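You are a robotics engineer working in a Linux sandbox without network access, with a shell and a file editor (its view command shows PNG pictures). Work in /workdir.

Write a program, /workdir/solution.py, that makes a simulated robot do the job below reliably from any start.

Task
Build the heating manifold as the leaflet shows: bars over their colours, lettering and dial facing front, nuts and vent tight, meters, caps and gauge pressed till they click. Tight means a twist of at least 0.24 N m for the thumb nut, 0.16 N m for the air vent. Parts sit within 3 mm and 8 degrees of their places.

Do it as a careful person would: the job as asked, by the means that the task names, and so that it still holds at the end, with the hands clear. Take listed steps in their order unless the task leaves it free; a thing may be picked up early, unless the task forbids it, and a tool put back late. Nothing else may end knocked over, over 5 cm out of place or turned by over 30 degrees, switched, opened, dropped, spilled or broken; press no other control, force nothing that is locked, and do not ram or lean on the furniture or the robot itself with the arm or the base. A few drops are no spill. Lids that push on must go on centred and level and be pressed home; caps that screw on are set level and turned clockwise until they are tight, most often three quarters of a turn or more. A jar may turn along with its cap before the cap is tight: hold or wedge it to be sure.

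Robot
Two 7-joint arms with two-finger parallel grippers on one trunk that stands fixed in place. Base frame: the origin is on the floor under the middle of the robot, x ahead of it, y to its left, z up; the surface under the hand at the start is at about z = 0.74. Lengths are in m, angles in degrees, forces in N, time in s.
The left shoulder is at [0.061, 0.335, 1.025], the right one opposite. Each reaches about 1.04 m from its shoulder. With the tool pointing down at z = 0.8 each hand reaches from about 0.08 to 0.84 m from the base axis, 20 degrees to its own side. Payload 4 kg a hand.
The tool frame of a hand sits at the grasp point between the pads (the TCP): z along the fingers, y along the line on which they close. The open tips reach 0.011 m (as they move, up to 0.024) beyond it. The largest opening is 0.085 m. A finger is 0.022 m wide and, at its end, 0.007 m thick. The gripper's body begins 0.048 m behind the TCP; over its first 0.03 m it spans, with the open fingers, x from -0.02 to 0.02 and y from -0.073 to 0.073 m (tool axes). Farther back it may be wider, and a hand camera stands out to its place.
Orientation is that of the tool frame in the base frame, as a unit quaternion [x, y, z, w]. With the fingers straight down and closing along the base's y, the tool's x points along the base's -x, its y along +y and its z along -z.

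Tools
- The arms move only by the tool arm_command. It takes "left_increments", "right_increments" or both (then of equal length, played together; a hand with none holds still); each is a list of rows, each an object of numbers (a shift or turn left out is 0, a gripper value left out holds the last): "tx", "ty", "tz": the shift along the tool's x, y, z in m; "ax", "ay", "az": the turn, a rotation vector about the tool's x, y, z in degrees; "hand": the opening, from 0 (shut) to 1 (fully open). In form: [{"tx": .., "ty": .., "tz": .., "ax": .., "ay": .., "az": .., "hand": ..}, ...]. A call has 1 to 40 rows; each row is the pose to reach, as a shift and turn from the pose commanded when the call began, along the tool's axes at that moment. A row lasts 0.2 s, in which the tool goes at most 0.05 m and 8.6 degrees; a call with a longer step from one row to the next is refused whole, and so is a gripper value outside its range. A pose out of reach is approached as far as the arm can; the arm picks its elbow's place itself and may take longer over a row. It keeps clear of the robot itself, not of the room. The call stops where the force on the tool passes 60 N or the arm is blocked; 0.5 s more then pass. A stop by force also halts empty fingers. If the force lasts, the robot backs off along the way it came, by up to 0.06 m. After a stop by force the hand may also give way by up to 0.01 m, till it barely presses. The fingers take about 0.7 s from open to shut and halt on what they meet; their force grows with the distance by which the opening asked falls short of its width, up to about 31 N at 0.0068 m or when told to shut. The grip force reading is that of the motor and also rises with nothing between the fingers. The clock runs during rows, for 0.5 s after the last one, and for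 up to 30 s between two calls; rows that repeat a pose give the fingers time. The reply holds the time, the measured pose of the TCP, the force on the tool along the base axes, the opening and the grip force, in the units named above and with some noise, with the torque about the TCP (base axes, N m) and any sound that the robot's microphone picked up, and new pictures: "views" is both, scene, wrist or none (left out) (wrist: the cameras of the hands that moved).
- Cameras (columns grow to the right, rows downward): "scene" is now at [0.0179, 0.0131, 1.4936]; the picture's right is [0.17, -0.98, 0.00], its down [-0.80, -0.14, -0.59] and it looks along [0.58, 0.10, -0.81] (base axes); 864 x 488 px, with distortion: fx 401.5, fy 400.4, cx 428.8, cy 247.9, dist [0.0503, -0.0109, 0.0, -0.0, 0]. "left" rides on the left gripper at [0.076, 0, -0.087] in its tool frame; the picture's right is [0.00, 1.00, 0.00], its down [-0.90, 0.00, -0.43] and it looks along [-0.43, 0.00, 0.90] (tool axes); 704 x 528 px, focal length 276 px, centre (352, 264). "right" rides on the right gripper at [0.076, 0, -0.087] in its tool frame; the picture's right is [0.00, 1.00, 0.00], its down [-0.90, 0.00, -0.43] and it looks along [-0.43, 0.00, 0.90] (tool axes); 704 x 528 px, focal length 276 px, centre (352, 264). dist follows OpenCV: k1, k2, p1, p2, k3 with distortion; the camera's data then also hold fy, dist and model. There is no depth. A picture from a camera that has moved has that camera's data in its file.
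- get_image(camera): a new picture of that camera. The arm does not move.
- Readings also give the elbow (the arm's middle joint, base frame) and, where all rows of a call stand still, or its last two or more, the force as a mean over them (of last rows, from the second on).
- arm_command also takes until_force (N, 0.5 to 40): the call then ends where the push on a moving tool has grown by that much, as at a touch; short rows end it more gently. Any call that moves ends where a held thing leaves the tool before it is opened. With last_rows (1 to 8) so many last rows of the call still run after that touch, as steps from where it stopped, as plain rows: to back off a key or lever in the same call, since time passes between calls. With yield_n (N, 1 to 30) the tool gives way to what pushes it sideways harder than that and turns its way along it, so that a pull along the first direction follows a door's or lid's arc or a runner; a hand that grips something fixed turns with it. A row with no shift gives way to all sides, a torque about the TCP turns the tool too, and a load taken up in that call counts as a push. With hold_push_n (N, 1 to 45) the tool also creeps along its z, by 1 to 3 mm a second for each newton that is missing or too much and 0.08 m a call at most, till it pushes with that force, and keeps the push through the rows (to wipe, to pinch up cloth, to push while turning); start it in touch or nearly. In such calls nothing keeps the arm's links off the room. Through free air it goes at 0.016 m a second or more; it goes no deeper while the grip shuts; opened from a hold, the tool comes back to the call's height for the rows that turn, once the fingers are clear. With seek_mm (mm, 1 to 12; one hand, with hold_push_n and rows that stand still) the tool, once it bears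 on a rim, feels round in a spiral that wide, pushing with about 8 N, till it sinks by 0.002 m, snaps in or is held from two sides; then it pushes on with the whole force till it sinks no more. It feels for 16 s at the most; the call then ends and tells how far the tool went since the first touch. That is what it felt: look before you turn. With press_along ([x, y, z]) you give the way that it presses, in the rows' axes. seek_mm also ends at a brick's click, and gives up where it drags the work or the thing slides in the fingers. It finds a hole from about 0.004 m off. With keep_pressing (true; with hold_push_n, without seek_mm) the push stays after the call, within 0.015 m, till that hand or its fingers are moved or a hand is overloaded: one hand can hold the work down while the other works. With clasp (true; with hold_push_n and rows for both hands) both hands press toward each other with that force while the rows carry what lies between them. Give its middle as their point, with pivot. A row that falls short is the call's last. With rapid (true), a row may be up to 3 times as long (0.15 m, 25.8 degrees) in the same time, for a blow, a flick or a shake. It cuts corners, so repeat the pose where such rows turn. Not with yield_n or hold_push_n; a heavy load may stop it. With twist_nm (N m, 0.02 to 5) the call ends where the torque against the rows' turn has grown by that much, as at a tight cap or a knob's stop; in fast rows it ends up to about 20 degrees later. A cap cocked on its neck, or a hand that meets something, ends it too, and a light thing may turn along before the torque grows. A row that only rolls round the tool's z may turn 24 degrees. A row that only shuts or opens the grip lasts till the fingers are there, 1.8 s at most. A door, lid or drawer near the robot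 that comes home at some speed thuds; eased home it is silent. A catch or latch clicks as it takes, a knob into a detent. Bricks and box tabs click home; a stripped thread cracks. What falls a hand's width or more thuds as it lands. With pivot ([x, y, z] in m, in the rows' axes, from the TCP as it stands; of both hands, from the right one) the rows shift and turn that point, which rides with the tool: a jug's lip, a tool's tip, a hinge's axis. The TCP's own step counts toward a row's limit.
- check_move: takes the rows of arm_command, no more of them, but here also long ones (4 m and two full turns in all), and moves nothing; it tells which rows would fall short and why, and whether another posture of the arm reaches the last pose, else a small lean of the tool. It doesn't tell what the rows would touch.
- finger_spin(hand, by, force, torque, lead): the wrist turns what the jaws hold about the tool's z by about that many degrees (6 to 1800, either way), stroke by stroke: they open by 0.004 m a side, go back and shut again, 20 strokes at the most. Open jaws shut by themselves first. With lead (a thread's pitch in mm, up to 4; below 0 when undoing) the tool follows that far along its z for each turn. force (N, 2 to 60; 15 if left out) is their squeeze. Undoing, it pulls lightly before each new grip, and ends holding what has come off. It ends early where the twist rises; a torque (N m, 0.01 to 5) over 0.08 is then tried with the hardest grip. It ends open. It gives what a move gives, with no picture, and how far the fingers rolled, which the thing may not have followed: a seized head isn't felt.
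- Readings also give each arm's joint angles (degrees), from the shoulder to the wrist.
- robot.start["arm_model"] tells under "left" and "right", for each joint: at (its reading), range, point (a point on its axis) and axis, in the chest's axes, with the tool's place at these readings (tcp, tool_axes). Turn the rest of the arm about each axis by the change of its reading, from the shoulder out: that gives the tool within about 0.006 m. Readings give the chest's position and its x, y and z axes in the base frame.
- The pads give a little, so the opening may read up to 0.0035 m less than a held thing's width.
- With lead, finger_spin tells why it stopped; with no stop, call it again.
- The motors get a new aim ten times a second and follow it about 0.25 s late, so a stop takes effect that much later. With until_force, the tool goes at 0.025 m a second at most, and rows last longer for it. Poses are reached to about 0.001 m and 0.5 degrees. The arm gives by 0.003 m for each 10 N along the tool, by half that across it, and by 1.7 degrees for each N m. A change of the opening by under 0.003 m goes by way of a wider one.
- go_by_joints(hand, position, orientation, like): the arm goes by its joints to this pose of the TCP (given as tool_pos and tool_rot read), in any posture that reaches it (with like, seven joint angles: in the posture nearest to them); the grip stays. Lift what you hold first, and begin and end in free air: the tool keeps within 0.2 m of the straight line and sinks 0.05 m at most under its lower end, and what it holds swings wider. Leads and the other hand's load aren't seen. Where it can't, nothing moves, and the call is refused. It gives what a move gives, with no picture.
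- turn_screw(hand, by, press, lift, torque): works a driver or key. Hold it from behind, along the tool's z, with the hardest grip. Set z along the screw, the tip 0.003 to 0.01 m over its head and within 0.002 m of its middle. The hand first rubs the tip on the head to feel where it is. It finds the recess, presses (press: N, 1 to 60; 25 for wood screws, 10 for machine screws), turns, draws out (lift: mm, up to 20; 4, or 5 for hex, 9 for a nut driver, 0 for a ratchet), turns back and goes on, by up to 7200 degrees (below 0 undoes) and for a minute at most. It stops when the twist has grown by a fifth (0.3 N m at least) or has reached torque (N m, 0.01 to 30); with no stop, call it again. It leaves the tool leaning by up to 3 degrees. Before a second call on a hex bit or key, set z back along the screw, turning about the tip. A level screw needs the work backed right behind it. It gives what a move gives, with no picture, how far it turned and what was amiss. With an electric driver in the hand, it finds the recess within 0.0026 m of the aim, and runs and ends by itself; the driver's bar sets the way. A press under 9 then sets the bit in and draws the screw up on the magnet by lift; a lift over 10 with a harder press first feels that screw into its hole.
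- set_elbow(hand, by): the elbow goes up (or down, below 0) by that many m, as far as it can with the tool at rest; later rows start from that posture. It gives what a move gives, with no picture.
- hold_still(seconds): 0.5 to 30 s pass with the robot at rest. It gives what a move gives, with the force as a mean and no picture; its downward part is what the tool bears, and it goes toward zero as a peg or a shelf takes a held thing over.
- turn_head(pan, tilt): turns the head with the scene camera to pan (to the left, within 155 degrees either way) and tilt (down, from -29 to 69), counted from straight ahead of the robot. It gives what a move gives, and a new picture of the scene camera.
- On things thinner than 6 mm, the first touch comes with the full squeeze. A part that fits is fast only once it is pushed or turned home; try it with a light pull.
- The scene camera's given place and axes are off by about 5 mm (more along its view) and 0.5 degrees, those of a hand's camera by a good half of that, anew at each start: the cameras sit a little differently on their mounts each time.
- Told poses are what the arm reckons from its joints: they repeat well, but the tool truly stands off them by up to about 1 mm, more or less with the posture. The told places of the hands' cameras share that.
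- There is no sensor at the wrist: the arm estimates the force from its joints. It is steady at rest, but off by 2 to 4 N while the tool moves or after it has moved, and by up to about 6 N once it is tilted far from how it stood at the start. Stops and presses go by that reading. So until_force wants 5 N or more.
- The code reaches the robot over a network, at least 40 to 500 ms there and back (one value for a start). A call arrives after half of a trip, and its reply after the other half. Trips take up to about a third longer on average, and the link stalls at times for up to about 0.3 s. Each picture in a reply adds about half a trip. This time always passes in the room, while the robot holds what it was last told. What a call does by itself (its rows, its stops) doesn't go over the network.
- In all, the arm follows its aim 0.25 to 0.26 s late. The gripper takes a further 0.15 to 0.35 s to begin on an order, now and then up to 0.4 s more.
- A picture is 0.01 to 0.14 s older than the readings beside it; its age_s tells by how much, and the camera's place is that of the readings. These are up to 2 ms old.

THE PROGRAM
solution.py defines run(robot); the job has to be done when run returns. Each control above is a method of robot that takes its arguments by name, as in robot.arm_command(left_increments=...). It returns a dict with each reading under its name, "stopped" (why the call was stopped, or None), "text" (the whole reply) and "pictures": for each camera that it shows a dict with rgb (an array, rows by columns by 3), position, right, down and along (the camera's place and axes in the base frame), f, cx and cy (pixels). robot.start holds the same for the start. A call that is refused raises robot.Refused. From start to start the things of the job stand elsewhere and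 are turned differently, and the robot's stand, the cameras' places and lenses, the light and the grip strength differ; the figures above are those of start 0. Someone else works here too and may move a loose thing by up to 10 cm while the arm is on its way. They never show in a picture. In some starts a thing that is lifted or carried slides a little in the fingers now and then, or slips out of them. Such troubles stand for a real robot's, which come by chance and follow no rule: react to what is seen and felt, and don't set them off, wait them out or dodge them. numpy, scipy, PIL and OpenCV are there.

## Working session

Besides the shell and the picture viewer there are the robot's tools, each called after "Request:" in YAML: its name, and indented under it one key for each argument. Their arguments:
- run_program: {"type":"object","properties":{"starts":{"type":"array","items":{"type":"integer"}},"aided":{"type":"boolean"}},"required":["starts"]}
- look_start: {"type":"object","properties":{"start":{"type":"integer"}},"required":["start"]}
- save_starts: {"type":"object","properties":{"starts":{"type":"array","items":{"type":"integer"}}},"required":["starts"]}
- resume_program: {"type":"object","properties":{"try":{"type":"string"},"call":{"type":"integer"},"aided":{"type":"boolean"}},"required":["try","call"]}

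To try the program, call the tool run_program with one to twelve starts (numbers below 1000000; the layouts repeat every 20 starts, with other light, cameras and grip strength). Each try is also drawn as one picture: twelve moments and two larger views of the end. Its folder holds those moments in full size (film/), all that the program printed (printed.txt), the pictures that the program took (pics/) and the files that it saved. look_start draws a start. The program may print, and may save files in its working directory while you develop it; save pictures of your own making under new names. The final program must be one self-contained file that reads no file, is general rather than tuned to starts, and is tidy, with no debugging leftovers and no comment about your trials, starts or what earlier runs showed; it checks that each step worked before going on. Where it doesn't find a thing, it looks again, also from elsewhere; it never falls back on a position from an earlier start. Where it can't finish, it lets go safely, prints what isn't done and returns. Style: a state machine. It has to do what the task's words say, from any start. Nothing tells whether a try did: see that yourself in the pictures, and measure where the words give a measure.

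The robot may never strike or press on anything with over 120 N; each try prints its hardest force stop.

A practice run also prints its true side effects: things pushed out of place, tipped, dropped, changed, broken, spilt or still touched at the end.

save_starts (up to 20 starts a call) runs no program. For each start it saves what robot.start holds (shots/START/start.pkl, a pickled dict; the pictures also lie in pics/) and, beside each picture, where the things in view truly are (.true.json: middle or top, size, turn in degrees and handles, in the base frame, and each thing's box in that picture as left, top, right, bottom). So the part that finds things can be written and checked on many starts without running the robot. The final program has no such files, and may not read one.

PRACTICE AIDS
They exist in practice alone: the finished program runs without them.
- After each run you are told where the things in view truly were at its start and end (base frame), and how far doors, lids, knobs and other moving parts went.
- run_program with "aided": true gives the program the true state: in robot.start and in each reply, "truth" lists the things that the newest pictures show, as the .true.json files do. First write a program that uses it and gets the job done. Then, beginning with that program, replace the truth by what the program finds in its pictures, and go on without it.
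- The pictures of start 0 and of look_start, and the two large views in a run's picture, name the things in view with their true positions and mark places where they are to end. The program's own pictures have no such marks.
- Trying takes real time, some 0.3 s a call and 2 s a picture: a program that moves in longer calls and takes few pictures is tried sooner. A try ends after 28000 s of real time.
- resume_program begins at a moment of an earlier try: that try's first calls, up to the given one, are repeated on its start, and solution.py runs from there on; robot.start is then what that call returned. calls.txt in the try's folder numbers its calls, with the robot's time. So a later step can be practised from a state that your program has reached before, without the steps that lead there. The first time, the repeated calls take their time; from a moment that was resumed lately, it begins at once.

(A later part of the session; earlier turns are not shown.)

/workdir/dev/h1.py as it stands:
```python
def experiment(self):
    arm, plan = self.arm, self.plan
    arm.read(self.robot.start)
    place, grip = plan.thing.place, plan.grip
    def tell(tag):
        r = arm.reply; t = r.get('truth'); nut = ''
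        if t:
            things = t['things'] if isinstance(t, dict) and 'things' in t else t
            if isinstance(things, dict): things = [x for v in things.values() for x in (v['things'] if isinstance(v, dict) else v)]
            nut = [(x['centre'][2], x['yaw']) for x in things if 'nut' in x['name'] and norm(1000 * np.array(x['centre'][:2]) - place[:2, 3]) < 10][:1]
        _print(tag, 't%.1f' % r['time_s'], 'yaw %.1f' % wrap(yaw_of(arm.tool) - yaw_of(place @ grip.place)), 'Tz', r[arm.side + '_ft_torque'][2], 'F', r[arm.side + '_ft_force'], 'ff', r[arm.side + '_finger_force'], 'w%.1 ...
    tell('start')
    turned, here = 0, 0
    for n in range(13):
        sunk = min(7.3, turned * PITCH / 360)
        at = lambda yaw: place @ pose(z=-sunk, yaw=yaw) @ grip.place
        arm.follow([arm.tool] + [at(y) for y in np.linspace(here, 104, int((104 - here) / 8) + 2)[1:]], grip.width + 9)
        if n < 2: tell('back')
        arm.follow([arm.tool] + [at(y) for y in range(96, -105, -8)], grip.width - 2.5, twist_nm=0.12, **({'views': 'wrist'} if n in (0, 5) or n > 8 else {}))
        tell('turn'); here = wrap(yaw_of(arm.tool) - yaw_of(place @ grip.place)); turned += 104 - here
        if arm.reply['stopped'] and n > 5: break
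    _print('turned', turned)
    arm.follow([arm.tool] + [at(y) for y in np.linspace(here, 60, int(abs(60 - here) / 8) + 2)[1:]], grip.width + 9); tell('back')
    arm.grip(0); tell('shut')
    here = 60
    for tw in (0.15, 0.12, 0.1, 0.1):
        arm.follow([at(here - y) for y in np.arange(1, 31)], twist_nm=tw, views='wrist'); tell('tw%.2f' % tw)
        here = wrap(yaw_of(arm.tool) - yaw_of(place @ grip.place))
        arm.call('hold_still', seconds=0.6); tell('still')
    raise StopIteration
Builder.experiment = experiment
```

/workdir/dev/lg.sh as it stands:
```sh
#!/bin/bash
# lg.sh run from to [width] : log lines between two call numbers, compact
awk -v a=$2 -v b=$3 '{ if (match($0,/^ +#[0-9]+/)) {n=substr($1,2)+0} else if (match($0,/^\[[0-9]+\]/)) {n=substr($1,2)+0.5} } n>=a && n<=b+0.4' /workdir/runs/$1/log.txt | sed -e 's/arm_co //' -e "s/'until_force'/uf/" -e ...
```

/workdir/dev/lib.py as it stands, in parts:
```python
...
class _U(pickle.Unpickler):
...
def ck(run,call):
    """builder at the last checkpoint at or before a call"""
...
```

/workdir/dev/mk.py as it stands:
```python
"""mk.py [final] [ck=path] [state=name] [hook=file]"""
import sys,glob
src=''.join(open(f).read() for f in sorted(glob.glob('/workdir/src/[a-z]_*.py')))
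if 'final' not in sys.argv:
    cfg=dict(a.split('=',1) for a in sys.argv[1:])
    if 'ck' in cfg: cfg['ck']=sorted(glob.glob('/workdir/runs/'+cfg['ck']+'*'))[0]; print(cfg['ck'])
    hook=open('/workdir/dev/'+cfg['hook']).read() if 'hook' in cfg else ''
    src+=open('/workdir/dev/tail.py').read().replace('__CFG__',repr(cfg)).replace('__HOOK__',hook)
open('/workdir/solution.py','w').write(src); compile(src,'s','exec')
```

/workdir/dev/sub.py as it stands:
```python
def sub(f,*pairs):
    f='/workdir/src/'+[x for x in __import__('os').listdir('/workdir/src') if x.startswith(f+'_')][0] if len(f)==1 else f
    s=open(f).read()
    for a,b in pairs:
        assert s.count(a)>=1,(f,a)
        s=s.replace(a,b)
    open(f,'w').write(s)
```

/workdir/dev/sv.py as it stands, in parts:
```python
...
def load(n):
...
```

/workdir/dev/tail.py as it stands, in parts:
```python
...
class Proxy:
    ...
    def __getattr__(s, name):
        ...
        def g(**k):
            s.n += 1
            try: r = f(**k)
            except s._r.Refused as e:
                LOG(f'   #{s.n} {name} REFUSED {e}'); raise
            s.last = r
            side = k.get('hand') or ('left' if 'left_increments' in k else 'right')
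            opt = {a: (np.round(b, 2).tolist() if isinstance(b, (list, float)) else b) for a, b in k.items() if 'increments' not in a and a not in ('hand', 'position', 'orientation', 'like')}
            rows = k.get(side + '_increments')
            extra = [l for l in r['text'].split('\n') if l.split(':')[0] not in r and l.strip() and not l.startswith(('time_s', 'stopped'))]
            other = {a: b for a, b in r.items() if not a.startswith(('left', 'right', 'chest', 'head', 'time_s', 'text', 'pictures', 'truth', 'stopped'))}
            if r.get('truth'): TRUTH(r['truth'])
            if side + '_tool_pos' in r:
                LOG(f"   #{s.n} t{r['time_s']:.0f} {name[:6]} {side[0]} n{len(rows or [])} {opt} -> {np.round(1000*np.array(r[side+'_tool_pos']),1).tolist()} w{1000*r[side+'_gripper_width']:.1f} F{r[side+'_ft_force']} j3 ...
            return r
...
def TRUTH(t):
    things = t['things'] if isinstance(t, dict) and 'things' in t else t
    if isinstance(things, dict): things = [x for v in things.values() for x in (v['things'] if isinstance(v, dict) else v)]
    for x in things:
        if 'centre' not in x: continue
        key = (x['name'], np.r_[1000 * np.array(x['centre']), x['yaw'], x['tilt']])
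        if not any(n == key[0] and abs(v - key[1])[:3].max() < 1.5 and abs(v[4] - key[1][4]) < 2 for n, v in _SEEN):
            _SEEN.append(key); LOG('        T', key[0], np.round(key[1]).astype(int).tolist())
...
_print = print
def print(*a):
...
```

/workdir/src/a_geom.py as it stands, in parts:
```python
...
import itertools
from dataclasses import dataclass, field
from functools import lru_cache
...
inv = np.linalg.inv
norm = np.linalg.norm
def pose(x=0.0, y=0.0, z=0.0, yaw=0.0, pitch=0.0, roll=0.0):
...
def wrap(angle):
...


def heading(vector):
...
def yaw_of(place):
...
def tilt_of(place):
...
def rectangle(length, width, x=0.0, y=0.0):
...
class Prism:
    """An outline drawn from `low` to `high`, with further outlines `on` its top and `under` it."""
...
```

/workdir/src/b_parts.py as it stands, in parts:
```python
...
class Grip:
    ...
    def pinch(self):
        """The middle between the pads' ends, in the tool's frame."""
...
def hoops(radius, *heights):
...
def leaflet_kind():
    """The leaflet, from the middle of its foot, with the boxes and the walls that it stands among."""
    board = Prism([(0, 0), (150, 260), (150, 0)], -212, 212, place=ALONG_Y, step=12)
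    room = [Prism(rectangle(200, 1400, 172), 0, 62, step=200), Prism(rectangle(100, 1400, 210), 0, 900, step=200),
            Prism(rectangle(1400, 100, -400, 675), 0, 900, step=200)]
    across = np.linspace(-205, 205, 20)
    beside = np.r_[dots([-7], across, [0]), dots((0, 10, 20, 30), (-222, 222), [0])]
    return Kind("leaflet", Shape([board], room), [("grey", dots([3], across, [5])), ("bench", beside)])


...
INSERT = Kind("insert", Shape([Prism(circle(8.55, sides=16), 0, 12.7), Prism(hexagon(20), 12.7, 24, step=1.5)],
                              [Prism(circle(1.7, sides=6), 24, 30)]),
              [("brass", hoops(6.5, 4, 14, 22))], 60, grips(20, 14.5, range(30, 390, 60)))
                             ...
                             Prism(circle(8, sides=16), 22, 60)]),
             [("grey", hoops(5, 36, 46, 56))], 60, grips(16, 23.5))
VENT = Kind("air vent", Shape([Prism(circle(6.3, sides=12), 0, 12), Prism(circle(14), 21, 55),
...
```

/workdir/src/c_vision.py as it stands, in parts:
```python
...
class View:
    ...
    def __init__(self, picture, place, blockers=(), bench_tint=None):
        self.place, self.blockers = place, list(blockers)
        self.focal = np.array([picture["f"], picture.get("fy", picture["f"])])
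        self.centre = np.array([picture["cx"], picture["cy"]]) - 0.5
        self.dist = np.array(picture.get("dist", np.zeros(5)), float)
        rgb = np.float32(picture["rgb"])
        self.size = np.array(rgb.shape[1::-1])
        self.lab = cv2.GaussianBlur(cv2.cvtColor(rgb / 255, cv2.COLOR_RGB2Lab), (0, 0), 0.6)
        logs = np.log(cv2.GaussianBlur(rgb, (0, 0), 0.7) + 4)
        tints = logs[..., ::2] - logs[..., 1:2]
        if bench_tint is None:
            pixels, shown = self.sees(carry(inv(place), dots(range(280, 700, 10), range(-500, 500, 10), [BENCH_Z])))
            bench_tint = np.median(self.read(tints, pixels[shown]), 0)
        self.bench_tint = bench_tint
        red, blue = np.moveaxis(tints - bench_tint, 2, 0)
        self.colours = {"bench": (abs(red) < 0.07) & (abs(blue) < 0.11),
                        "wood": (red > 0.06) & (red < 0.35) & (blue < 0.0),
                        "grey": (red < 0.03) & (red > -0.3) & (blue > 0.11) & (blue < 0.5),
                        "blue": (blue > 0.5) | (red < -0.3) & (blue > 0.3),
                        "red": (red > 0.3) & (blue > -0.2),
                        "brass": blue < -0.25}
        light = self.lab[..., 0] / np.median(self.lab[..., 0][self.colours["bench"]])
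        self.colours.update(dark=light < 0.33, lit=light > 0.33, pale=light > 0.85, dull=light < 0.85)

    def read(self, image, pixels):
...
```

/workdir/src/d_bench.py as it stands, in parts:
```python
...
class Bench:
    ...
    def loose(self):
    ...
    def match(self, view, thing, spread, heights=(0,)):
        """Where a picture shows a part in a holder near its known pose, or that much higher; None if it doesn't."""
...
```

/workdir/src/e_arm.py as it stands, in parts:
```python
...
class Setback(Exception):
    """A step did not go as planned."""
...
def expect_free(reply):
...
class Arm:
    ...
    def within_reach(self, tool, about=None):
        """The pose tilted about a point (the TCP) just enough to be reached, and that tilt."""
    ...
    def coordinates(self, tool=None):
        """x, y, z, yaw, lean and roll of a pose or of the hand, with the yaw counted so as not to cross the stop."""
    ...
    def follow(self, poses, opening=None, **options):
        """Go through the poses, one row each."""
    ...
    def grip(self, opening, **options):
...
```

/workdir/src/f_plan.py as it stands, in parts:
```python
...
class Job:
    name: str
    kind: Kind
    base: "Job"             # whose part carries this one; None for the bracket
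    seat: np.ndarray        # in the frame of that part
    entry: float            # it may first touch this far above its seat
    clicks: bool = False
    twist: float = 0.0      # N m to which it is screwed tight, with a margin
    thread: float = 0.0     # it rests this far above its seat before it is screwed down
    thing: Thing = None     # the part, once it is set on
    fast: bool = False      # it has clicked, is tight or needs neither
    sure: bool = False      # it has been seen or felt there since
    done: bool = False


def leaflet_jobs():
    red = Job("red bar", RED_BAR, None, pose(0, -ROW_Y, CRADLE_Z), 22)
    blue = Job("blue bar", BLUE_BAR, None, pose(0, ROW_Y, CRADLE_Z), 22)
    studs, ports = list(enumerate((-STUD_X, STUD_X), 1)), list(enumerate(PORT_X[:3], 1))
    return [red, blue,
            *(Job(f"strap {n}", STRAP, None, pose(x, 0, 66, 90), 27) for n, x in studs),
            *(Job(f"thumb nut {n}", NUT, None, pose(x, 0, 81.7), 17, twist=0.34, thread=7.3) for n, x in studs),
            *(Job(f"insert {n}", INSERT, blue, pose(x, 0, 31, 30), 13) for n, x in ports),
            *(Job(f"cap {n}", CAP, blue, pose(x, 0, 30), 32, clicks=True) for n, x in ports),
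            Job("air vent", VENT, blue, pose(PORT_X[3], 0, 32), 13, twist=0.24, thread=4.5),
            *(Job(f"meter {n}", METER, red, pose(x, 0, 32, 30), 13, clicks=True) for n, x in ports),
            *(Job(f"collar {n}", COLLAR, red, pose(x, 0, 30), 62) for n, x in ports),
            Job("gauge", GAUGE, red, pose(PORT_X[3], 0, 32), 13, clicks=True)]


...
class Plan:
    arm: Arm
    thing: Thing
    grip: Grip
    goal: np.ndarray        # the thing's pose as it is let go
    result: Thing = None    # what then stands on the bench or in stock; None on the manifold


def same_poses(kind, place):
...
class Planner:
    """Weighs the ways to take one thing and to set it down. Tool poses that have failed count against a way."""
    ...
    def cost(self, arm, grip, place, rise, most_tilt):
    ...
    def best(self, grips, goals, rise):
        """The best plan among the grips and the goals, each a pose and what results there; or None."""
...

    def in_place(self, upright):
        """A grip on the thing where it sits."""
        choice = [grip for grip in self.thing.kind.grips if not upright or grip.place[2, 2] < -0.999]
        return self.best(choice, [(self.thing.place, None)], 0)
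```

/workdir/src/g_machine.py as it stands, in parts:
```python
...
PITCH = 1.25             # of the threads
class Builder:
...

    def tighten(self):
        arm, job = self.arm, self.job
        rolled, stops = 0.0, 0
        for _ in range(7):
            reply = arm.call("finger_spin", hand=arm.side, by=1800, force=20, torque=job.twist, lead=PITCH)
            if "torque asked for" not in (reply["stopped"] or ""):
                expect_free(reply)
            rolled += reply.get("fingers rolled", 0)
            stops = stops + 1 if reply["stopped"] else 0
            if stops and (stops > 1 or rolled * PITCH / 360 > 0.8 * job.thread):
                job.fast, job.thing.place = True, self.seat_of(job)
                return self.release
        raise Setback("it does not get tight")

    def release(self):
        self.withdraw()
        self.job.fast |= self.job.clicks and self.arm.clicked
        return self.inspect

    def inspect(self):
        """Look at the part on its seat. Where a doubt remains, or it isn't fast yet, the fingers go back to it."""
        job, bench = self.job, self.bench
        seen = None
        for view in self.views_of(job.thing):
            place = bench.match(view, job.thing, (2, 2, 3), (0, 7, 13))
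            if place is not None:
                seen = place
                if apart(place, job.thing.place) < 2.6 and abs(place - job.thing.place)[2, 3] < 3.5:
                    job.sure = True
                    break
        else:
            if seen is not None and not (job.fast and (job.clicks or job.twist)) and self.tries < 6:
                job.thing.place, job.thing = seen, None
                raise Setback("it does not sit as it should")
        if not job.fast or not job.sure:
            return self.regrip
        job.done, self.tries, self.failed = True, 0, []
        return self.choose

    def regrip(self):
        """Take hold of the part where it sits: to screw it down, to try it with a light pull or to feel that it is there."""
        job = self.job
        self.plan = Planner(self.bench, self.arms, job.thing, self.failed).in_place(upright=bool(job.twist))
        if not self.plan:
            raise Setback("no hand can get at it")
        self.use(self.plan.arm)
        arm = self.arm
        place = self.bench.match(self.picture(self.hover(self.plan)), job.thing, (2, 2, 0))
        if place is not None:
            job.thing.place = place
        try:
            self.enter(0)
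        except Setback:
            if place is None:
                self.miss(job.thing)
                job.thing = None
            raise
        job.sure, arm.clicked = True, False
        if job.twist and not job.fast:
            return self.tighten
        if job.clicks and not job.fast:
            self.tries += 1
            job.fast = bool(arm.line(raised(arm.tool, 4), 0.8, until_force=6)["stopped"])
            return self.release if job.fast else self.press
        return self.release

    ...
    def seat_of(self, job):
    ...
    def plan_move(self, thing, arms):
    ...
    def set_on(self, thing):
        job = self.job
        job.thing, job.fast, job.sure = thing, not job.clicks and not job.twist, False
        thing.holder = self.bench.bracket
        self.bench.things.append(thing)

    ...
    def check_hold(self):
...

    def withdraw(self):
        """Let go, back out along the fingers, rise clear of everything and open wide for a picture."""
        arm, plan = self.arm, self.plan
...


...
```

```bash
cd /workdir && python3 - <<'E'
s=open('dev/h1.py').read()
i=s.index("    tell('start')"); j=s.index("    raise StopIteration")
s=s[:i]+'''    turned, here = 0, 0
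    for n in range(12):
        sunk = min(7.3, turned * PITCH / 360)
        at = lambda yaw: place @ pose(z=-sunk, yaw=yaw) @ grip.place
        arm.follow([arm.tool] + [at(y) for y in np.linspace(here, 104, int((104 - here) / 8) + 2)[1:]], grip.width + 9)
        arm.follow([arm.tool] + [at(y) for y in range(96, -105, -8)], grip.width - 2.5, **({'views': 'wrist'} if n > 8 else {}))
        if n > 8: tell('turn')
        here = wrap(yaw_of(arm.tool) - yaw_of(place @ grip.place)); turned += 104 - here
    for short in (1.5, 2.5, 3.5, 4.5, 31):
        arm.follow([arm.tool] + [at(y) for y in np.linspace(here, 60, int(abs(60 - here) / 8) + 2)[1:]], grip.width + 9)
        here = 60; arm.grip(grip.width - short); tz = []
        for k in range(8):
            r = arm.follow([at(here - y) for y in np.arange(3, 13, 3)], **({'views': 'wrist'} if k == 7 else {})); here -= 12; tz.append(r[arm.side + '_ft_torque'][2])
        tell('short %.1f' % short); _print(tz, np.mean(tz[1:]).round(2))
'''+s[j:]
open('dev/h1.py','w').write(s)
E
python3 dev/mk.py ck=014_start112/ck/0129_tighten state=experiment hook=h1.py
```

```text
/workdir/runs/014_start112/ck/0129_tighten.pk
```

Request:
resume_program:
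  try: "014_start112"
  call: 129
  aided: true

```text
start 112: the program ran to its end; ended at 590 s after 98 calls; force stops 0; side effects: mf nut is still touched; picture: runs/016_start112/film.png
truly, at the start (base frame, m): manifold bracket middle [0.586, -0.035, 0.789], turned 96.0 degrees; red manifold bar middle [0.798, 0.319, 0.78], turned -90.0 degrees; blue manifold bar middle [0.726, 0.319, 0.78], turned -90.0 degrees; clamp strap middle [0.536, 0.161, 0.748], turned 82.0 degrees; clamp strap middle [0.493, 0.268, 0.748], turned 107.0 degrees; red lock collar middle [0.742, -0.543, 0.752], turned 0.0 degrees; valve insert middle [0.454, -0.419, 0.755], turned 8.0 degrees; red lock collar middle [0.515, -0.478, 0.752], turned -126.0 degrees; valve insert middle [0.838, -0.34, 0.755], turned 11.0 degrees; red lock collar middle [0.807, -0.503, 0.752], turned 109.0 degrees; valve insert middle [0.428, -0.288, 0.755], turned 73.0 degrees; thumb nut middle [0.556, 0.377, 0.749], turned -125.0 degrees; thumb nut middle [0.661, 0.271, 0.749], turned 55.0 degrees; flow meter middle [0.758, -0.247, 0.775], turned -88.0 degrees; blue valve cap middle [0.557, -0.289, 0.759], turned 9.0 degrees; flow meter middle [0.76, -0.307, 0.775], turned -88.0 degrees
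truly, at the end (base frame, m): manifold bracket middle [0.586, -0.035, 0.789], turned 96.0 degrees; red manifold bar middle [0.631, -0.032, 0.794], turned 96.0 degrees; blue manifold bar middle [0.541, -0.04, 0.794], turned 96.0 degrees; clamp strap middle [0.599, -0.16, 0.814], turned -84.0 degrees; clamp strap middle [0.574, 0.089, 0.814], turned 96.0 degrees; red lock collar middle [0.742, -0.543, 0.752], turned 0.0 degrees; valve insert middle [0.454, -0.419, 0.755], turned 8.0 degrees; red lock collar middle [0.515, -0.478, 0.752], turned -126.0 degrees; valve insert middle [0.838, -0.34, 0.755], turned 11.0 degrees; red lock collar middle [0.807, -0.503, 0.752], turned 109.0 degrees; valve insert middle [0.428, -0.288, 0.755], turned 73.0 degrees; thumb nut middle [0.556, 0.377, 0.749], turned -125.0 degrees; thumb nut middle [0.598, -0.16, 0.831], turned -25.0 degrees; blue valve cap middle [0.557, -0.289, 0.759], turned 9.0 degrees; flow meter middle [0.76, -0.307, 0.775], turned -88.0 degrees; blue valve cap middle [0.624, -0.347, 0.759], turned -81.0 degrees
turn t465.7 yaw -103.8 Tz 0.05 F [-1.2, -1.4, 0.0] ff 9.7 w31.9 [(0.831, 93.0)]  
turn t481.0 yaw -104.3 Tz 0.19 F [4.1, 1.0, 0.0] ff 8.3 w31.3 [(0.831, -5.0)]  
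turn t495.7 yaw -103.8 Tz 0.18 F [-0.3, -2.7, -0.5] ff 9.2 w30.7 [(0.831, -7.0)]  
short 1.5 t517.6 yaw -35.9 Tz 0.11 F [2.9, 0.7, 2.0] ff 6.9 w31.6 [(0.831, -8.0)]  
[0.09, 0.04, 0.04, 0.05, 0.05, 0.05, 0.2, 0.11] 0.08
short 2.5 t534.9 yaw -35.8 Tz 0.08 F [2.4, -0.2, -2.5] ff 10.8 w31.6 [(0.831, -9.0)]  
[0.12, 0.17, 0.16, 0.1, 0.02, 0.1, 0.04, 0.08] 0.1
short 3.5 t552.2 yaw -36.2 Tz 0.2 F [-0.6, 2.5, -9.9] ff 11.1 w31.6 [(0.831, -11.0)]  
[-0.09, 0.17, 0.12, 0.21, 0.27, 0.06, 0.2, 0.2] 0.18
short 4.5 t572.8 yaw -36.0 Tz 0.12 F [-0.3, 3.6, -0.5] ff 15.9 w31.9 [(0.831, -13.0)]  
[0.03, 0.22, 0.11, 0.22, 0.21, 0.15, 0.14, 0.12] 0.17
short 31.0 t589.7 yaw -35.4 Tz 0.38 F [-0.1, 3.8, -0.8] ff 20.9 w31.3 [(0.831, -25.0)]  
[0.24, 0.33, 0.14, 0.09, 0.48, 0.22, 0.03, 0.38] 0.24
```

```bash
cd /workdir && for d in runs/01[234]_start*; do echo -n "$d "; grep -A3 -E "^\[[0-9]+\] carry (red bar|cap 1|air vent|collar 1|gauge)" $d/log.txt | grep -o " w[0-9.]*" | tr -d '\n'; echo; done; grep -c . runs/014_start112/calls.txt; sed -n 158,161p runs/014_start112/calls.txt | cut -c1-200
```

```text
runs/012_start10  w32.0 w34.0 w30.8 w33.6 w22.0
runs/012_start11  w32.0
runs/012_start12  w32.1
runs/012_start3  w31.9
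runs/012_start4  w31.9
runs/012_start5  w31.9 w0.0
runs/012_start6  w32.0 w33.7
runs/012_start7  w31.9
runs/012_start8  w31.9
runs/012_start9  w32.0
runs/013_start11  w32.0 w34.6
runs/013_start6  w32.0 w33.3 w30.9
runs/014_start100  w32.0 w33.3 w30.7 w34.6 w22.1
runs/014_start101  w32.0 w33.6 w30.7 w33.6 w22.1
runs/014_start102  w31.9
runs/014_start103  w32.0 w32.0 w33.3 w30.7 w34.5 w22.0
runs/014_start104  w32.0 w32.0 w34.0 w30.9 w33.7 w22.1 w22.1
runs/014_start105  w32.0 w34.0 w30.8 w34.0 w22.0
runs/014_start107  w32.1 w33.6 w30.9 w33.3 w21.9
runs/014_start110  w32.0 w34.0 w30.7 w33.7 w22.1
runs/014_start112  w31.9 w31.9 w33.9 w30.7 w33.9 w22.0 w22.0
runs/014_start114  w32.1 w32.1
457
158 636.0 s arm_command
159 700.3 s finger_spin
160 760.8 s finger_spin
161 832.4 s finger_spin
```

```bash
cd /workdir && python3 - <<'E'
exec(open('/workdir/dev/sub.py').read())
sub('a',("from dataclasses import dataclass, field","from dataclasses import dataclass, replace"))
sub('b',
('''[("grey", hoops(5, 36, 46, 56))], 60,''','''[("glass", hoops(5, 36, 46, 56)), ("brass", hoops(9, 17))], 60,'''),
('Prism(rectangle(200, 1400, 172), 0, 62, step=200)','Prism(rectangle(200, 1400, 180), 0, 62, step=200)'))
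sub('c',('''                        "blue": (blue''','''                        "glass": (red < 0.2) & (blue > 0.06) & (blue < 0.5),
                        "blue": (blue'''))
sub('f',
('''    twist: float = 0.0      # N m to which it is screwed tight, with a margin
''','''    twist: float = 0.0      # N m that it has to resist once it is screwed tight
'''),
('twist=0.34, thread=7.3','twist=0.24, thread=7.5'),('twist=0.24, thread=4.5','twist=0.16, thread=4.9'),
('''    result: Thing = None    # what then stands on the bench or in stock; None on the manifold
''','''    result: Thing = None    # what then stands on the bench or in stock; None on the manifold
    swing: int = 0          # how far the hand can turn it to either side
'''),
('''    def in_place(self, upright):
        """A grip on the thing where it sits."""
        choice = [grip for grip in self.thing.kind.grips if not upright or grip.place[2, 2] < -0.999]
        return self.best(choice, [(self.thing.place, None)], 0)
''','''    def in_place(self):
        """A grip on the thing where it sits."""
        return self.best(self.thing.kind.grips, [(self.thing.place, None)], 0)

    def to_turn(self):
        """The grip on a round thing that allows the longest strokes about its axis."""
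        plans, spot = [], self.thing.place[:3, 3]
        for arm, grip in itertools.product(self.arms, self.thing.kind.grips):
            if abs(wrap(yaw_of(grip.place) - 180)) < 1:
                grip, place = replace(grip, opening=round(grip.width + 9)), pose(*spot, heading(spot - arm.shoulder))
                costs = np.cumsum([sum(self.cost(arm, grip, place @ pose(yaw=side * yaw), 0, 2.5) for side in (1, -1))
                                   for yaw in range(0, 106, 15)])
                steps = np.isfinite(costs).sum() - 1
                if steps >= 2:
                    plans.append((grip.cost + costs[steps] / steps / 4 - 10 * steps, Plan(arm, self.thing, grip, place, swing=15 * steps)))
        return min(plans, key=lambda entry: entry[0], default=(0, None))[1]
'''))
s=open('src/g_machine.py').read()
i=s.index("    def tighten(self):"); j=s.index("    def release(self):")
s=s[:i]+'''    def tighten(self):
        """Run the part down with a light grip; then turn it with the hardest until it resists and the fingers slip."""
        arm, job, plan = self.arm, self.job, self.plan
        place, floor = job.thing.place, self.seat_of(job)[2, 3]
        sink = 2 * plan.swing * PITCH / 360
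        for _ in range(int(np.ceil((place[2, 3] - floor + 0.3) / sink))):
            expect_free(self.stroke(plan.swing, 22 if tilt_of(plan.grip.place) > 179 else 8, plan.grip.width - 3))
            job.turning, place[2, 3] = True, max(floor, place[2, 3] - sink)
        for _ in range(4):
            if "torque grew" in str(self.stroke(plan.swing, 4, 0, twist_nm=1.15 * job.twist)["stopped"]):
                expect_free(self.stroke(min(plan.swing, 40), 3, 0))
                job.fast = True
                return self.release
            expect_free(arm.reply)
        raise Setback("it does not get tight")

'''+s[j:]
open('src/g_machine.py','w').write(s)
sub('g',
('''        self.plan = Planner(self.bench, self.arms, job.thing, self.failed).in_place(upright=bool(job.twist))
        if not self.plan:
            raise Setback("no hand can get at it")
''','''        planner = Planner(self.bench, self.arms, job.thing, self.failed)
        self.plan = planner.to_turn() if job.twist else planner.in_place()
        if not self.plan:
            raise Setback("no hand can get at it")
        job.thing.place = self.plan.goal
'''),
('''            if seen is not None and not (job.fast and (job.clicks or job.twist)) and self.tries < 6:
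                job.thing.place, job.thing = seen, None
''','''            if seen is not None and job.turning:
                job.thing.place, job.fast = seen, job.fast and self.tries > 2
                self.tries += 1
            elif seen is not None and not (job.fast and job.clicks) and self.tries < 6:
                job.thing.place, job.thing = seen, None
'''),
('''job.thing, job.fast, job.sure = thing, not job.clicks and not job.twist, False''','''job.thing, job.fast, job.turning, job.sure = thing, not job.clicks and not job.twist, False, False'''),
('''    def withdraw(self):''','''    def stroke(self, swing, step, opening, **options):
        """Go back round the part with the fingers open, then close them so far and turn it clockwise."""
        arm, grip, place = self.arm, self.plan.grip, self.job.thing.place

        def way(first, last, step):
            tools = [place @ pose(yaw=yaw) @ grip.place for yaw in np.linspace(first, last, int(abs(last - first) / step) + 2)]
            return [arm.tool] + [arm.within_reach(tool, (tool @ grip.pinch())[:3, 3])[0] for tool in tools]

        here = yaw_of(inv(place) @ arm.tool @ inv(grip.place))
        expect_free(arm.follow(way(wrap(here), swing, 22 if tilt_of(grip.place) > 179 else 8), grip.opening))
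        reply = arm.follow(way(swing, -swing, step), opening, **options)
        self.check_hold()
        return reply

    def withdraw(self):'''))
sub('f',('''    fast: bool = False      # it has clicked''','''    turning: bool = False   # it has been turned onto its thread
    fast: bool = False      # it has clicked'''))
s=open('dev/tail.py').read()
s=s.replace("F{r[side+'_ft_force']} j3","F{r[side+'_ft_force']} g{r[side+'_finger_force']:.0f} T{r[side+'_ft_torque'][2]} j3")
s=s.replace("abs(v[4] - key[1][4]) < 2 for","abs(v[4] - key[1][4]) < 2 and (abs(v[3] - key[1][3]) < 2 or 'nut' not in n and 'vent' not in n) for")
open('dev/tail.py','w').write(s)
E
cat > dev/t17.py <<'E'
exec(open('/workdir/dev/lib.py').read())
for s in (100,101,102,103,104,105,107,110,112,114):
    for f in sorted(glob.glob(f'/workdir/runs/014_start{s}/ck/*regrip*'))[:3]:
        B=_U(open(f,'rb')).load(); t=time.time()
        if B.job.twist:
            p=Planner(B.bench,B.arms,B.job.thing,[]).to_turn()
            print(s,B.job.name,p and (p.arm.side,int(p.swing),round(180-tilt_of(p.grip.place)),p.arm.within_reach(p.goal@p.grip.place)[1]),round(time.time()-t,1),end=' | ')
    print()
B=ck('014_start102',170); p=B.plan_move([t for t in B.bench.loose() if t.kind is INSERT][0],B.arms); print(p.arm.side,p.result,p.arm.coordinates(p.thing.place@p.grip.place))
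E
python3 dev/t17.py
```

```text
100 thumb nut 1 ('left', 105, 0, 0.0) 0.5 | 100 thumb nut 2 ('right', 105, 0, 0.0) 0.8 | 100 air vent ('left', 105, 0, 0.0) 0.8 | 
101 thumb nut 1 ('left', 105, 0, 0.0) 0.7 | 101 thumb nut 2 ('left', 75, 10, 0.0) 0.4 | 101 air vent ('left', 105, 0, 0.0) 0.7 | 
102 thumb nut 1 ('right', 105, 0, 0.0) 0.7 | 102 thumb nut 2 ('right', 105, 0, 0.0) 0.5 | 
103 thumb nut 1 ('left', 105, 0, 0.0) 0.7 | 103 thumb nut 2 ('left', 105, 0, 0.0) 0.7 | 103 air vent ('left', 105, 0, 0.0) 1.1 | 
104 thumb nut 1 ('right', 105, 0, 0.0) 0.8 | 104 thumb nut 2 ('left', 105, 0, 0.0) 0.8 | 104 air vent ('left', 105, 0, 0.0) 1.1 | 
105 thumb nut 1 ('left', 105, 0, 0.0) 0.7 | 105 thumb nut 2 ('right', 105, 0, 0.0) 0.9 | 105 air vent ('left', 105, 0, 0.0) 1.0 | 
107 thumb nut 1 ('left', 105, 0, 0.0) 0.6 | 107 thumb nut 2 ('right', 105, 0, 0.0) 0.8 | 107 air vent ('left', 105, 0, 0.0) 1.2 | 
110 thumb nut 1 ('left', 105, 0, 0.0) 0.7 | 110 thumb nut 2 ('right', 105, 0, 0.0) 0.6 | 110 air vent ('right', 105, 0, 0.0) 0.6 | 
112 thumb nut 1 ('right', 105, 0, 0.0) 0.7 | 112 thumb nut 2 ('left', 105, 0, 0.0) 0.7 | 112 thumb nut 2 ('left', 105, 0, 0.0) 0.7 | 
114 thumb nut 1 ('right', 75, 10, 0.0) 0.3 | 114 thumb nut 1 ('right', 75, 10, 0.0) 0.3 | 114 thumb nut 1 ('right', 75, 10, 0.0) 0.3 | 
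right None [ 882.84 -388.17  780.88  159.16  -20.      0.  ]
```

```bash
cd /workdir && ls runs/014_start114/ck | grep regrip | head -1; python3 dev/mk.py ck=014_start114/ck/$(ls runs/014_start114/ck | grep regrip | head -1)
```

```text
0097_regrip.pk
/workdir/runs/014_start114/ck/0097_regrip.pk
```

Request:
resume_program:
  try: "014_start114"
  call: 97
  aided: true

```text
start 114: the program ran to its end; ended at 1497 s after 444 calls; force stops 0; side effects: none; picture: runs/017_start114/film.png
truly, at the start (base frame, m): manifold bracket middle [0.596, 0.045, 0.789], turned 157.0 degrees; red manifold bar middle [0.732, 0.395, 0.78], turned -88.0 degrees; blue manifold bar middle [0.66, 0.393, 0.78], turned -88.0 degrees; clamp strap middle [0.491, 0.279, 0.748], turned -11.0 degrees; clamp strap middle [0.323, 0.407, 0.748], turned -177.0 degrees; red lock collar middle [0.523, -0.408, 0.752], turned 93.0 degrees; valve insert middle [0.395, -0.329, 0.755], turned -155.0 degrees; red lock collar middle [0.673, -0.444, 0.752], turned -108.0 degrees; valve insert middle [0.814, -0.291, 0.755], turned -74.0 degrees; red lock collar middle [0.685, -0.508, 0.752], turned -130.0 degrees; valve insert middle [0.549, -0.288, 0.755], turned -51.0 degrees; thumb nut middle [0.51, 0.435, 0.749], turned -122.0 degrees; thumb nut middle [0.576, 0.49, 0.749], turned -113.0 degrees; flow meter middle [0.732, -0.175, 0.775], turned -90.0 degrees; blue valve cap middle [0.5, -0.181, 0.759], turned 36.0 degrees; flow meter middle [0.732, -0.235, 0.775], turned -90.0 degrees
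truly, at the end (base frame, m): manifold bracket middle [0.596, 0.045, 0.789], turned 157.0 degrees; red manifold bar middle [0.613, 0.087, 0.794], turned 158.0 degrees; blue manifold bar middle [0.578, 0.003, 0.794], turned 157.0 degrees; clamp strap middle [0.711, -0.003, 0.814], turned -23.0 degrees; clamp strap middle [0.481, 0.093, 0.814], turned -23.0 degrees; red lock collar middle [0.684, 0.057, 0.824], turned 115.0 degrees; red lock collar middle [0.638, 0.076, 0.824], turned -100.0 degrees; red lock collar middle [0.592, 0.096, 0.824], turned -108.0 degrees; thumb nut middle [0.711, -0.003, 0.831], turned 116.0 degrees; thumb nut middle [0.48, 0.093, 0.831], turned 165.0 degrees; flow meter middle [0.685, 0.057, 0.844], turned -81.0 degrees; blue valve cap middle [0.604, -0.008, 0.831], turned 27.0 degrees; flow meter middle [0.638, 0.076, 0.844], turned -81.0 degrees; blue valve cap middle [0.65, -0.027, 0.831], turned 139.0 degrees; flow meter middle [0.592, 0.095, 0.844], turned -143.0 degrees; blue valve cap middle [0.558, 0.012, 0.831], turned -107.0 degrees
thumb nut 1: it does not get tight
thumb nut 1: it does not get tight
thumb nut 1: it does not get tight
thumb nut 2: arm_command was refused: row 1 steps farther than a row can; nothing moved
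air vent: arm_command was refused: row 1 steps farther than a row can; nothing moved
The manifold is built.
```

```bash
cd /workdir && dev/lg.sh 017_start114 102 160 200 | sed -e 's/ -> \[\([^,]*\),\([^,]*\),\([^]]*\)\]/ \1,\2,\3/' | grep -v "^match\|^fit" | cut -c1-140 | head -90
```

```text
#102 t259 r n2 705,-5.3,880 w40.0 F[-0.7,0.8,1.7] g0 T-0.07 j3,7 16,6   
#103 t261 r n5 {uf: 12} 709.2,-3.1,859.2 w40.0 F[0.5,-1.5,2.1] g0 T0.11 j3,7 16,6   
#104 t262 r n1 709.2,-3.8,859.2 w31.6 F[1.8,-4.2,2] g23 T-0.11 j3,7 16,6   
plan thumb nut 1 right thumb nut [711.3,-1.8,829.3,27,0] hand yaw 207 lean -10  cpu 0.6
[104] tighten thumb nut 1
#105 t266 r n12 711.1,-5.1,860.6 w40.0 F[0.1,1.1,3.3] g0 T-0.13 j3,7 -2,80   
T thumb nut [711,-3,838,27,0]
#106 t271 r n21 708.8,-1.1,859.1 w31.2 F[2.6,-0.7,0.5] g8 T-0.03 j3,7 32,-72   
#107 t276 r n21 711.4,-3.8,860.6 w39.6 F[-1.4,1.3,0.9] g0 T-0.11 j3,7 -1,81   
T thumb nut [711,-3,837,-122,0]
#108 t282 r n21 709.9,-2.1,859.1 w31.2 F[2.7,0.1,1.8] g7 T0.12 j3,7 32,-73   
T thumb nut [711,-3,837,-111,0]
#109 t287 r n21 709.8,-2.9,858.3 w39.6 F[-0.1,1.5,1.3] g0 T-0.11 j3,7 -2,81   
T thumb nut [711,-3,837,96,0]
#110 t292 r n21 710,-2.1,858.8 w32.1 F[3.6,0.6,2.6] g8 T0.0 j3,7 32,-73   
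T thumb nut [711,-3,837,99,0]
#111 t297 r n21 709.1,-2.8,859.4 w40.5 F[-0.3,1.1,1.9] g0 T-0.02 j3,7 -2,80   
T thumb nut [711,-3,836,-45,0]
#112 t303 r n21 710.2,-2.6,858.3 w32.1 F[3.4,-1.4,3] g9 T0.07 j3,7 32,-72   
T thumb nut [711,-3,836,-42,0]
#113 t308 r n21 709.9,-2.8,857.2 w40.5 F[0.7,1.2,1.2] g0 T-0.04 j3,7 -2,80   
T thumb nut [711,-3,836,178,0]
#114 t313 r n21 709.5,-1.8,857.8 w31.2 F[1.2,-1.7,0] g7 T0.03 j3,7 32,-73   
T thumb nut [711,-3,836,-180,0]
#115 t319 r n21 710.3,-3.2,858.1 w39.6 F[-0.5,-0.4,1.2] g0 T0.08 j3,7 -1,81   
T thumb nut [711,-3,835,28,0]
#116 t324 r n21 710.2,-2.3,858.2 w31.2 F[4.3,-2.2,0.8] g7 T-0.08 j3,7 32,-73   
T thumb nut [711,-3,835,42,0]
#117 t329 r n21 709.8,-2.4,856.8 w39.6 F[0.8,0.5,2.1] g0 T-0.1 j3,7 -1,81   
T thumb nut [711,-3,835,-93,0]
#118 t335 r n21 708.4,-0.2,856.5 w31.2 F[1.3,-0.7,0.9] g7 T-0.04 j3,7 32,-74   
#119 t340 r n21 711.4,-5.6,855.9 w39.6 F[0.4,1.2,2.9] g0 T-0.1 j3,7 -2,81   
T thumb nut [711,-3,834,118,0]
#120 t346 r n21 709.5,-1.6,855.8 w31.2 F[2.1,0.9,0.7] g7 T-0.2 j3,7 30,-73   
T thumb nut [711,-3,834,120,0]
#121 t351 r n21 709.6,-2.8,856.7 w39.6 F[-0.8,0.6,1.9] g0 T-0.13 j3,7 -3,80   
T thumb nut [711,-3,834,-31,0]
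#122 t357 r n21 710.3,-2.5,856.6 w31.2 F[0.6,-3.6,2.3] g7 T-0.04 j3,7 31,-73   
T thumb nut [711,-3,834,-28,0]
#123 t362 r n21 710.4,-2.6,855.2 w40.0 F[0.8,0.9,2.2] g0 T-0.13 j3,7 -3,80   
T thumb nut [711,-3,833,179,0]
#124 t367 r n21 710.1,-2.4,854.6 w31.2 F[5,1.1,2] g9 T0.0 j3,7 31,-73   
T thumb nut [711,-3,833,-175,0]
#125 t373 r n21 709.6,-3.3,855.5 w39.6 F[-0.6,1.4,2.3] g0 T-0.26 j3,7 -5,80   
T thumb nut [711,-3,833,33,0]
#126 t378 r n21 710.5,-2.6,854.4 w31.6 F[-0.6,-1.8,2.1] g8 T-0.12 j3,7 29,-74   
T thumb nut [711,-3,833,60,0]
#127 t384 r n21 709.2,-2.2,854.1 w40.0 F[-0.8,-0.1,3.3] g0 T-0.12 j3,7 -5,80   
T thumb nut [711,-3,833,-92,0]
#128 t389 r n21 710.8,-3.4,854.1 w31.2 F[5.2,-3.1,2] g9 T-0.06 j3,7 28,-74   
T thumb nut [711,-3,833,-23,0]
#129 t395 r n21 708.6,-1.7,853.4 w39.6 F[0.6,1,1.4] g0 T0.03 j3,7 -8,79   
#130 t400 r n21 710.3,-2.5,855 w31.2 F[1.2,-2.4,2.5] g7 T-0.15 j3,7 26,-74   
T thumb nut [711,-3,832,-160,0]
#131 t406 r n21 709.9,-2.4,852.4 w39.6 F[0.6,0.4,1.9] g0 T-0.06 j3,7 -10,79   
T thumb nut [711,-3,832,58,0]
#132 t411 r n21 709.9,-2.3,852.8 w31.2 F[3.1,-1.8,1.1] g7 T0.03 j3,7 25,-74   
T thumb nut [711,-3,832,64,0]
#133 t417 r n21 709.9,-2.8,852.9 w39.6 F[1.1,-0.2,2] g0 T0.04 j3,7 -10,79   
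T thumb nut [711,-3,831,-91,0]
#134 t422 r n21 710.2,-2.3,853.2 w31.2 F[3.3,0.3,0.9] g8 T0.01 j3,7 23,-75   
T thumb nut [711,-3,831,-81,0]
#135 t427 r n21 709.6,-2.7,853.2 w40.0 F[-0.3,-0.1,2.8] g0 T0.01 j3,7 -10,79   
T thumb nut [711,-3,831,147,0]
#136 t437 r n40 {'twist_nm': 0.28} 708.2,0.1,852 w30.8 F[0.5,1.3,1.9] g23 T0.13 j3,7 23,-75   
#137 t442 r n21 711.5,-5,852.7 w40.5 F[-0.4,-0.8,2.7] g0 T-0.01 j3,7 -10,78   
T thumb nut [711,-3,831,128,0]
#138 t452 r n40 {'twist_nm': 0.28} 708.4,-0.4,853.1 w32.1 F[-4,-3,3.6] g23 T0.41 j3,7 22,-74   
#139 t457 r n21 711.9,-5.2,853 w40.0 F[0.1,0.9,2.6] g0 T-0.28 j3,7 -11,78   
T thumb nut [711,-3,831,126,0]
#140 t466 r n40 {'twist_nm': 0.28} 708.1,0.3,851.9 w32.1 F[-1.1,-2.1,2.5] g23 T0.38 j3,7 22,-75   
#141 t471 r n21 711.6,-4.6,853.2 w40.0 F[0.3,2.2,2.4] g0 T-0.24 j3,7 -13,78   
#142 t481 r n40 {'twist_nm': 0.28} 708.7,-0.7,852.9 w31.6 F[-1.5,-2.4,2.5] g23 T0.32 j3,7 22,-74   
>> thumb nut 1: it does not get tight
[142] recover thumb nut 1
#143 t482 r n1 708.7,-0.2,852.9 w39.6 F[0.4,0.7,2.1] g0 T0.04 j3,7 22,-75   
#144 t483 r n4 706.3,2,871.4 w40.0 F[-1.6,1,2.5] g0 T-0.12 j3,7 22,-75   
#145 t485 r n3 706,1.6,886.8 w40.0 F[-1.8,-1.8,2.1] g0 T-0.06 j3,7 22,-75   
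#146 t486 r n1 pic 706.1,1.5,886.6 w85.3 F[-1.8,-1.3,1.9] g0 T-0.13 j3,7 22,-75   
[146] choose thumb nut 1
[146] inspect thumb nut 1
[146] regrip thumb nut 1
#147 t491 r n16 349.4,-359.4,1071.1 w85.3 F[1.2,1.1,1.4] g0 T-0.19 j3,7 19,5   
#148 t495 l n17 pic 702.2,1.4,890.3 w85.3 F[0.6,0.7,0.1] g0 T0.13 j3,7 2,1   
#149 t496 l n1 701.6,1.6,890.2 w40.5 F[1.1,1,-0.5] g0 T0.05 j3,7 1,1   
#150 t498 l n2 706.5,1.5,870.6 w40.5 F[0.7,0.7,0.9] g0 T0.17 j3,7 1,1   
#151 t499 l n5 {uf: 12} 709.2,-0.9,852.2 w40.5 F[0.2,1.4,1.4] g0 T0.1 j3,7 2,1   
#152 t501 l n1 709,-1.4,852.8 w32.1 F[-0.9,0.2,1.4] g23 T0.14 j3,7 2,1   
plan thumb nut 1 left thumb nut [712.3,-2,822,-27.3,0] hand yaw 153 lean -10  cpu 0.5
[152] tighten thumb nut 1
```

```bash
cd /workdir && grep -n "twist_nm\|REFUSED\|T thumb nut.*831\|T air vent\|tighten" runs/017_start114/log.txt | sed -n '8,200p' | sed -e 's/ -> \[\([^,]*\),\([^,]*\),\([^]]*\)\]//' -e 's/j3,7.*ey[-0-9]*//' -e 's/arm_co//' -e 's/  */ /g'| cut -c1-120 | head -70
```

```text
92: T thumb nut [711, -3, 831, 126, 0]
93: #140 t466 r n40 {'twist_nm': 0.28} w32.1 F[-1.1, -2.1, 2.5] g23 T0.38 
95: #142 t481 r n40 {'twist_nm': 0.28} w31.6 F[-1.5, -2.4, 2.5] g23 T0.32 
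114:[152] tighten thumb nut 1
118: T thumb nut [711, -3, 831, 124, 0]
119: #156 t524 l n40 {'twist_nm': 0.28} w31.2 F[0.0, -1.8, 1.6] g23 T0.27 
121: T thumb nut [711, -3, 831, 122, 0]
122: #158 t539 l n40 {'twist_nm': 0.28} w31.2 F[-3.1, -1.2, -0.2] g23 T0.31 
124: #160 t553 l n40 {'twist_nm': 0.28} w31.2 F[0.0, -1.5, 1.1] g23 T0.17 
126: T thumb nut [711, -3, 831, 120, 0]
127: #162 t568 l n40 {'twist_nm': 0.28} w31.2 F[-1.9, 0.7, 1.8] g23 T0.16 
146:[172] tighten thumb nut 1
150: #176 t612 r n40 {'twist_nm': 0.28} w31.2 F[0.8, -2.5, 2.0] g23 T0.26 
152: T thumb nut [711, -3, 831, 118, 0]
153: #178 t628 r n40 {'twist_nm': 0.28} w31.2 F[-5.0, 2.6, 2.8] g23 T0.19 
155: #180 t643 r n40 {'twist_nm': 0.28} w30.8 F[-3.2, -0.3, 1.5] g23 T0.34 
157: #182 t658 r n40 {'twist_nm': 0.28} w31.2 F[-1.2, -1.9, 1.4] g23 T0.26 
176:[192] tighten thumb nut 1
180: #196 t694 l n40 {'twist_nm': 0.28} w31.2 F[-0.2, 0.9, -0.4] g23 T-0.17 @ 6 (left hand): the torque grew by the amou
182: T thumb nut [711, -3, 831, 116, 0]
231:[220] tighten thumb nut 2
287: T thumb nut [480, 93, 831, -26, 0]
289: T thumb nut [480, 93, 831, -90, 0]
293: T thumb nut [480, 93, 831, 177, 0]
295: #263 mmand REFUSED row 1 steps farther than a row can; nothing moved
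316:[275] tighten thumb nut 2
318: T thumb nut [480, 93, 831, 174, 0]
323: T thumb nut [480, 93, 831, 166, 0]
324: #281 t895 r n40 {'twist_nm': 0.28} w30.8 F[-0.9, -3.7, 3.5] g23 T0.31 
325: #282 t896 r n15 {'twist_nm': 0.28} w31.2 F[-1.6, -3.0, 3.6] g22 T-0.15 @ 2 (right hand): the torque grew by the amo
585:[392] tighten air vent
590: #397 mmand REFUSED row 1 steps farther than a row can; nothing moved
611:[409] tighten air vent
641: #439 t1257 r n40 {'twist_nm': 0.18} w30.8 F[-0.7, 2.2, 3.0] g23 T-0.33 @ 4 (right hand): the torque grew by the amo
```

```bash
cd /workdir && python3 - <<'E'
exec(open('/workdir/dev/sub.py').read())
s=open('src/g_machine.py').read()
i=s.index("    def tighten(self):"); j=s.index("    def release(self):")
s=s[:i]+'''    def tighten(self):
        """Run the part down with a light grip; then turn it with the hardest, past the point where the fingers slip."""
        job, swing, grip = self.job, self.plan.swing, self.plan.grip
        place, floor, sink = job.thing.place, self.seat_of(job)[2, 3], 2 * swing * PITCH / 360
        idle = [0.0]
        for _ in range(int(np.ceil((place[2, 3] - floor + 0.3) / sink))):
            self.turn(swing, grip.opening)
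            idle.append(self.turn(-swing, grip.width - 3.5))
            job.turning, place[2, 3] = True, max(floor, place[2, 3] - sink)
        swing = min(swing, 45)
        for _ in range(5):
            self.turn(swing, grip.opening)
            twists = sorted(self.turn(yaw, 0) for yaw in np.linspace(swing, -swing, 9)[1:])
            if np.mean(twists[-4:]) - np.median(idle) >= job.twist:
                job.fast = True
                return self.release
        raise Setback("it does not get tight")

'''+s[j:]
i=s.index("    def stroke(self"); j=s.index("    def withdraw(self):")
s=s[:i]+'''    def turn(self, yaw, opening):
        """Set the fingers, swing the hand round the part's axis to this yaw and tell the twist that it meets there."""
        arm, grip, place = self.arm, self.plan.grip, self.job.thing.place
        here = wrap(yaw_of(inv(place) @ arm.tool @ inv(grip.place)))
        step = 4 if not opening else 22 if tilt_of(grip.place) > 179 else 8
        tools = [place @ pose(yaw=each) @ grip.place for each in np.linspace(here, yaw, int(abs(yaw - here) / step) + 2)]
        tools = [arm.within_reach(tool, (tool @ grip.pinch())[:3, 3])[0] for tool in tools]
        expect_free(arm.follow([arm.tool, *tools], opening))
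        if opening < grip.width:
            self.check_hold()
        return arm.reply[arm.side + "_ft_torque"][2]

'''+s[j:]
open('src/g_machine.py','w').write(s)
sub('f',("for yaw in range(0, 106, 15)])","for yaw in range(0, 76, 15)])"))
E
python3 dev/mk.py
```

```text
(no output)
```

```bash
cd /workdir && cat > dev/slides.py <<'E'
import sys,re,glob,numpy as np
# true offset of the carried part from the TCP, at lift and later
for d in sorted(sum((glob.glob('/workdir/runs/'+a) for a in sys.argv[1:]),[])):
    out=[]; job=None; T=[]; ref=None; st=None
    for l in open(d+'/log.txt'):
        m=re.match(r'\[(\d+)\] (\w+) (.*)',l)
        if m:
            st=m[2]; job=m[3]
            if st=='grasp': ref=None; worst=0
            continue
        m=re.match(r'\s+T (.*) (\[.*\])',l)
        if m: T.append((m[1],np.array(eval(m[2])))); continue
        m=re.match(r'\s+#(\d+) .*?-> (\[.*?\]) w([\d.]+)',l)
        if m:
            p=np.array(eval(m[2]))
            if st in('grasp','carry','seat') and T and 'until' not in l and 'seek' not in l:
                n,v=min(T,key=lambda t:np.linalg.norm(t[1][:3]-p))
                dist=np.linalg.norm(v[:3]-p)
                if dist<60:
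                    if ref is None: ref=(n,v[2]-p[2])
                    elif n==ref[0] and abs(v[2]-p[2]-ref[1])>2.4: out.append(f'{job}#{m[1]}:{v[2]-p[2]-ref[1]:.0f}'); ref=(n,v[2]-p[2])
            T=[]
    print(d.split('/')[-1],out)
E
python3 dev/slides.py '01[2347]_*'
```

```text
012_start10 []
012_start11 ['blue bar#38:-6']
012_start12 []
012_start3 []
012_start4 []
012_start5 []
012_start6 ['insert 1#102:-3']
012_start7 []
012_start8 ['strap 2#60:-4']
012_start9 []
013_start11 []
013_start6 ['thumb nut 2#111:-4']
014_start100 []
014_start101 []
014_start102 []
014_start103 ['blue bar#45:-4', 'collar 2#321:3']
014_start104 []
014_start105 []
014_start107 []
014_start110 []
014_start112 []
014_start114 []
017_start114 []
```

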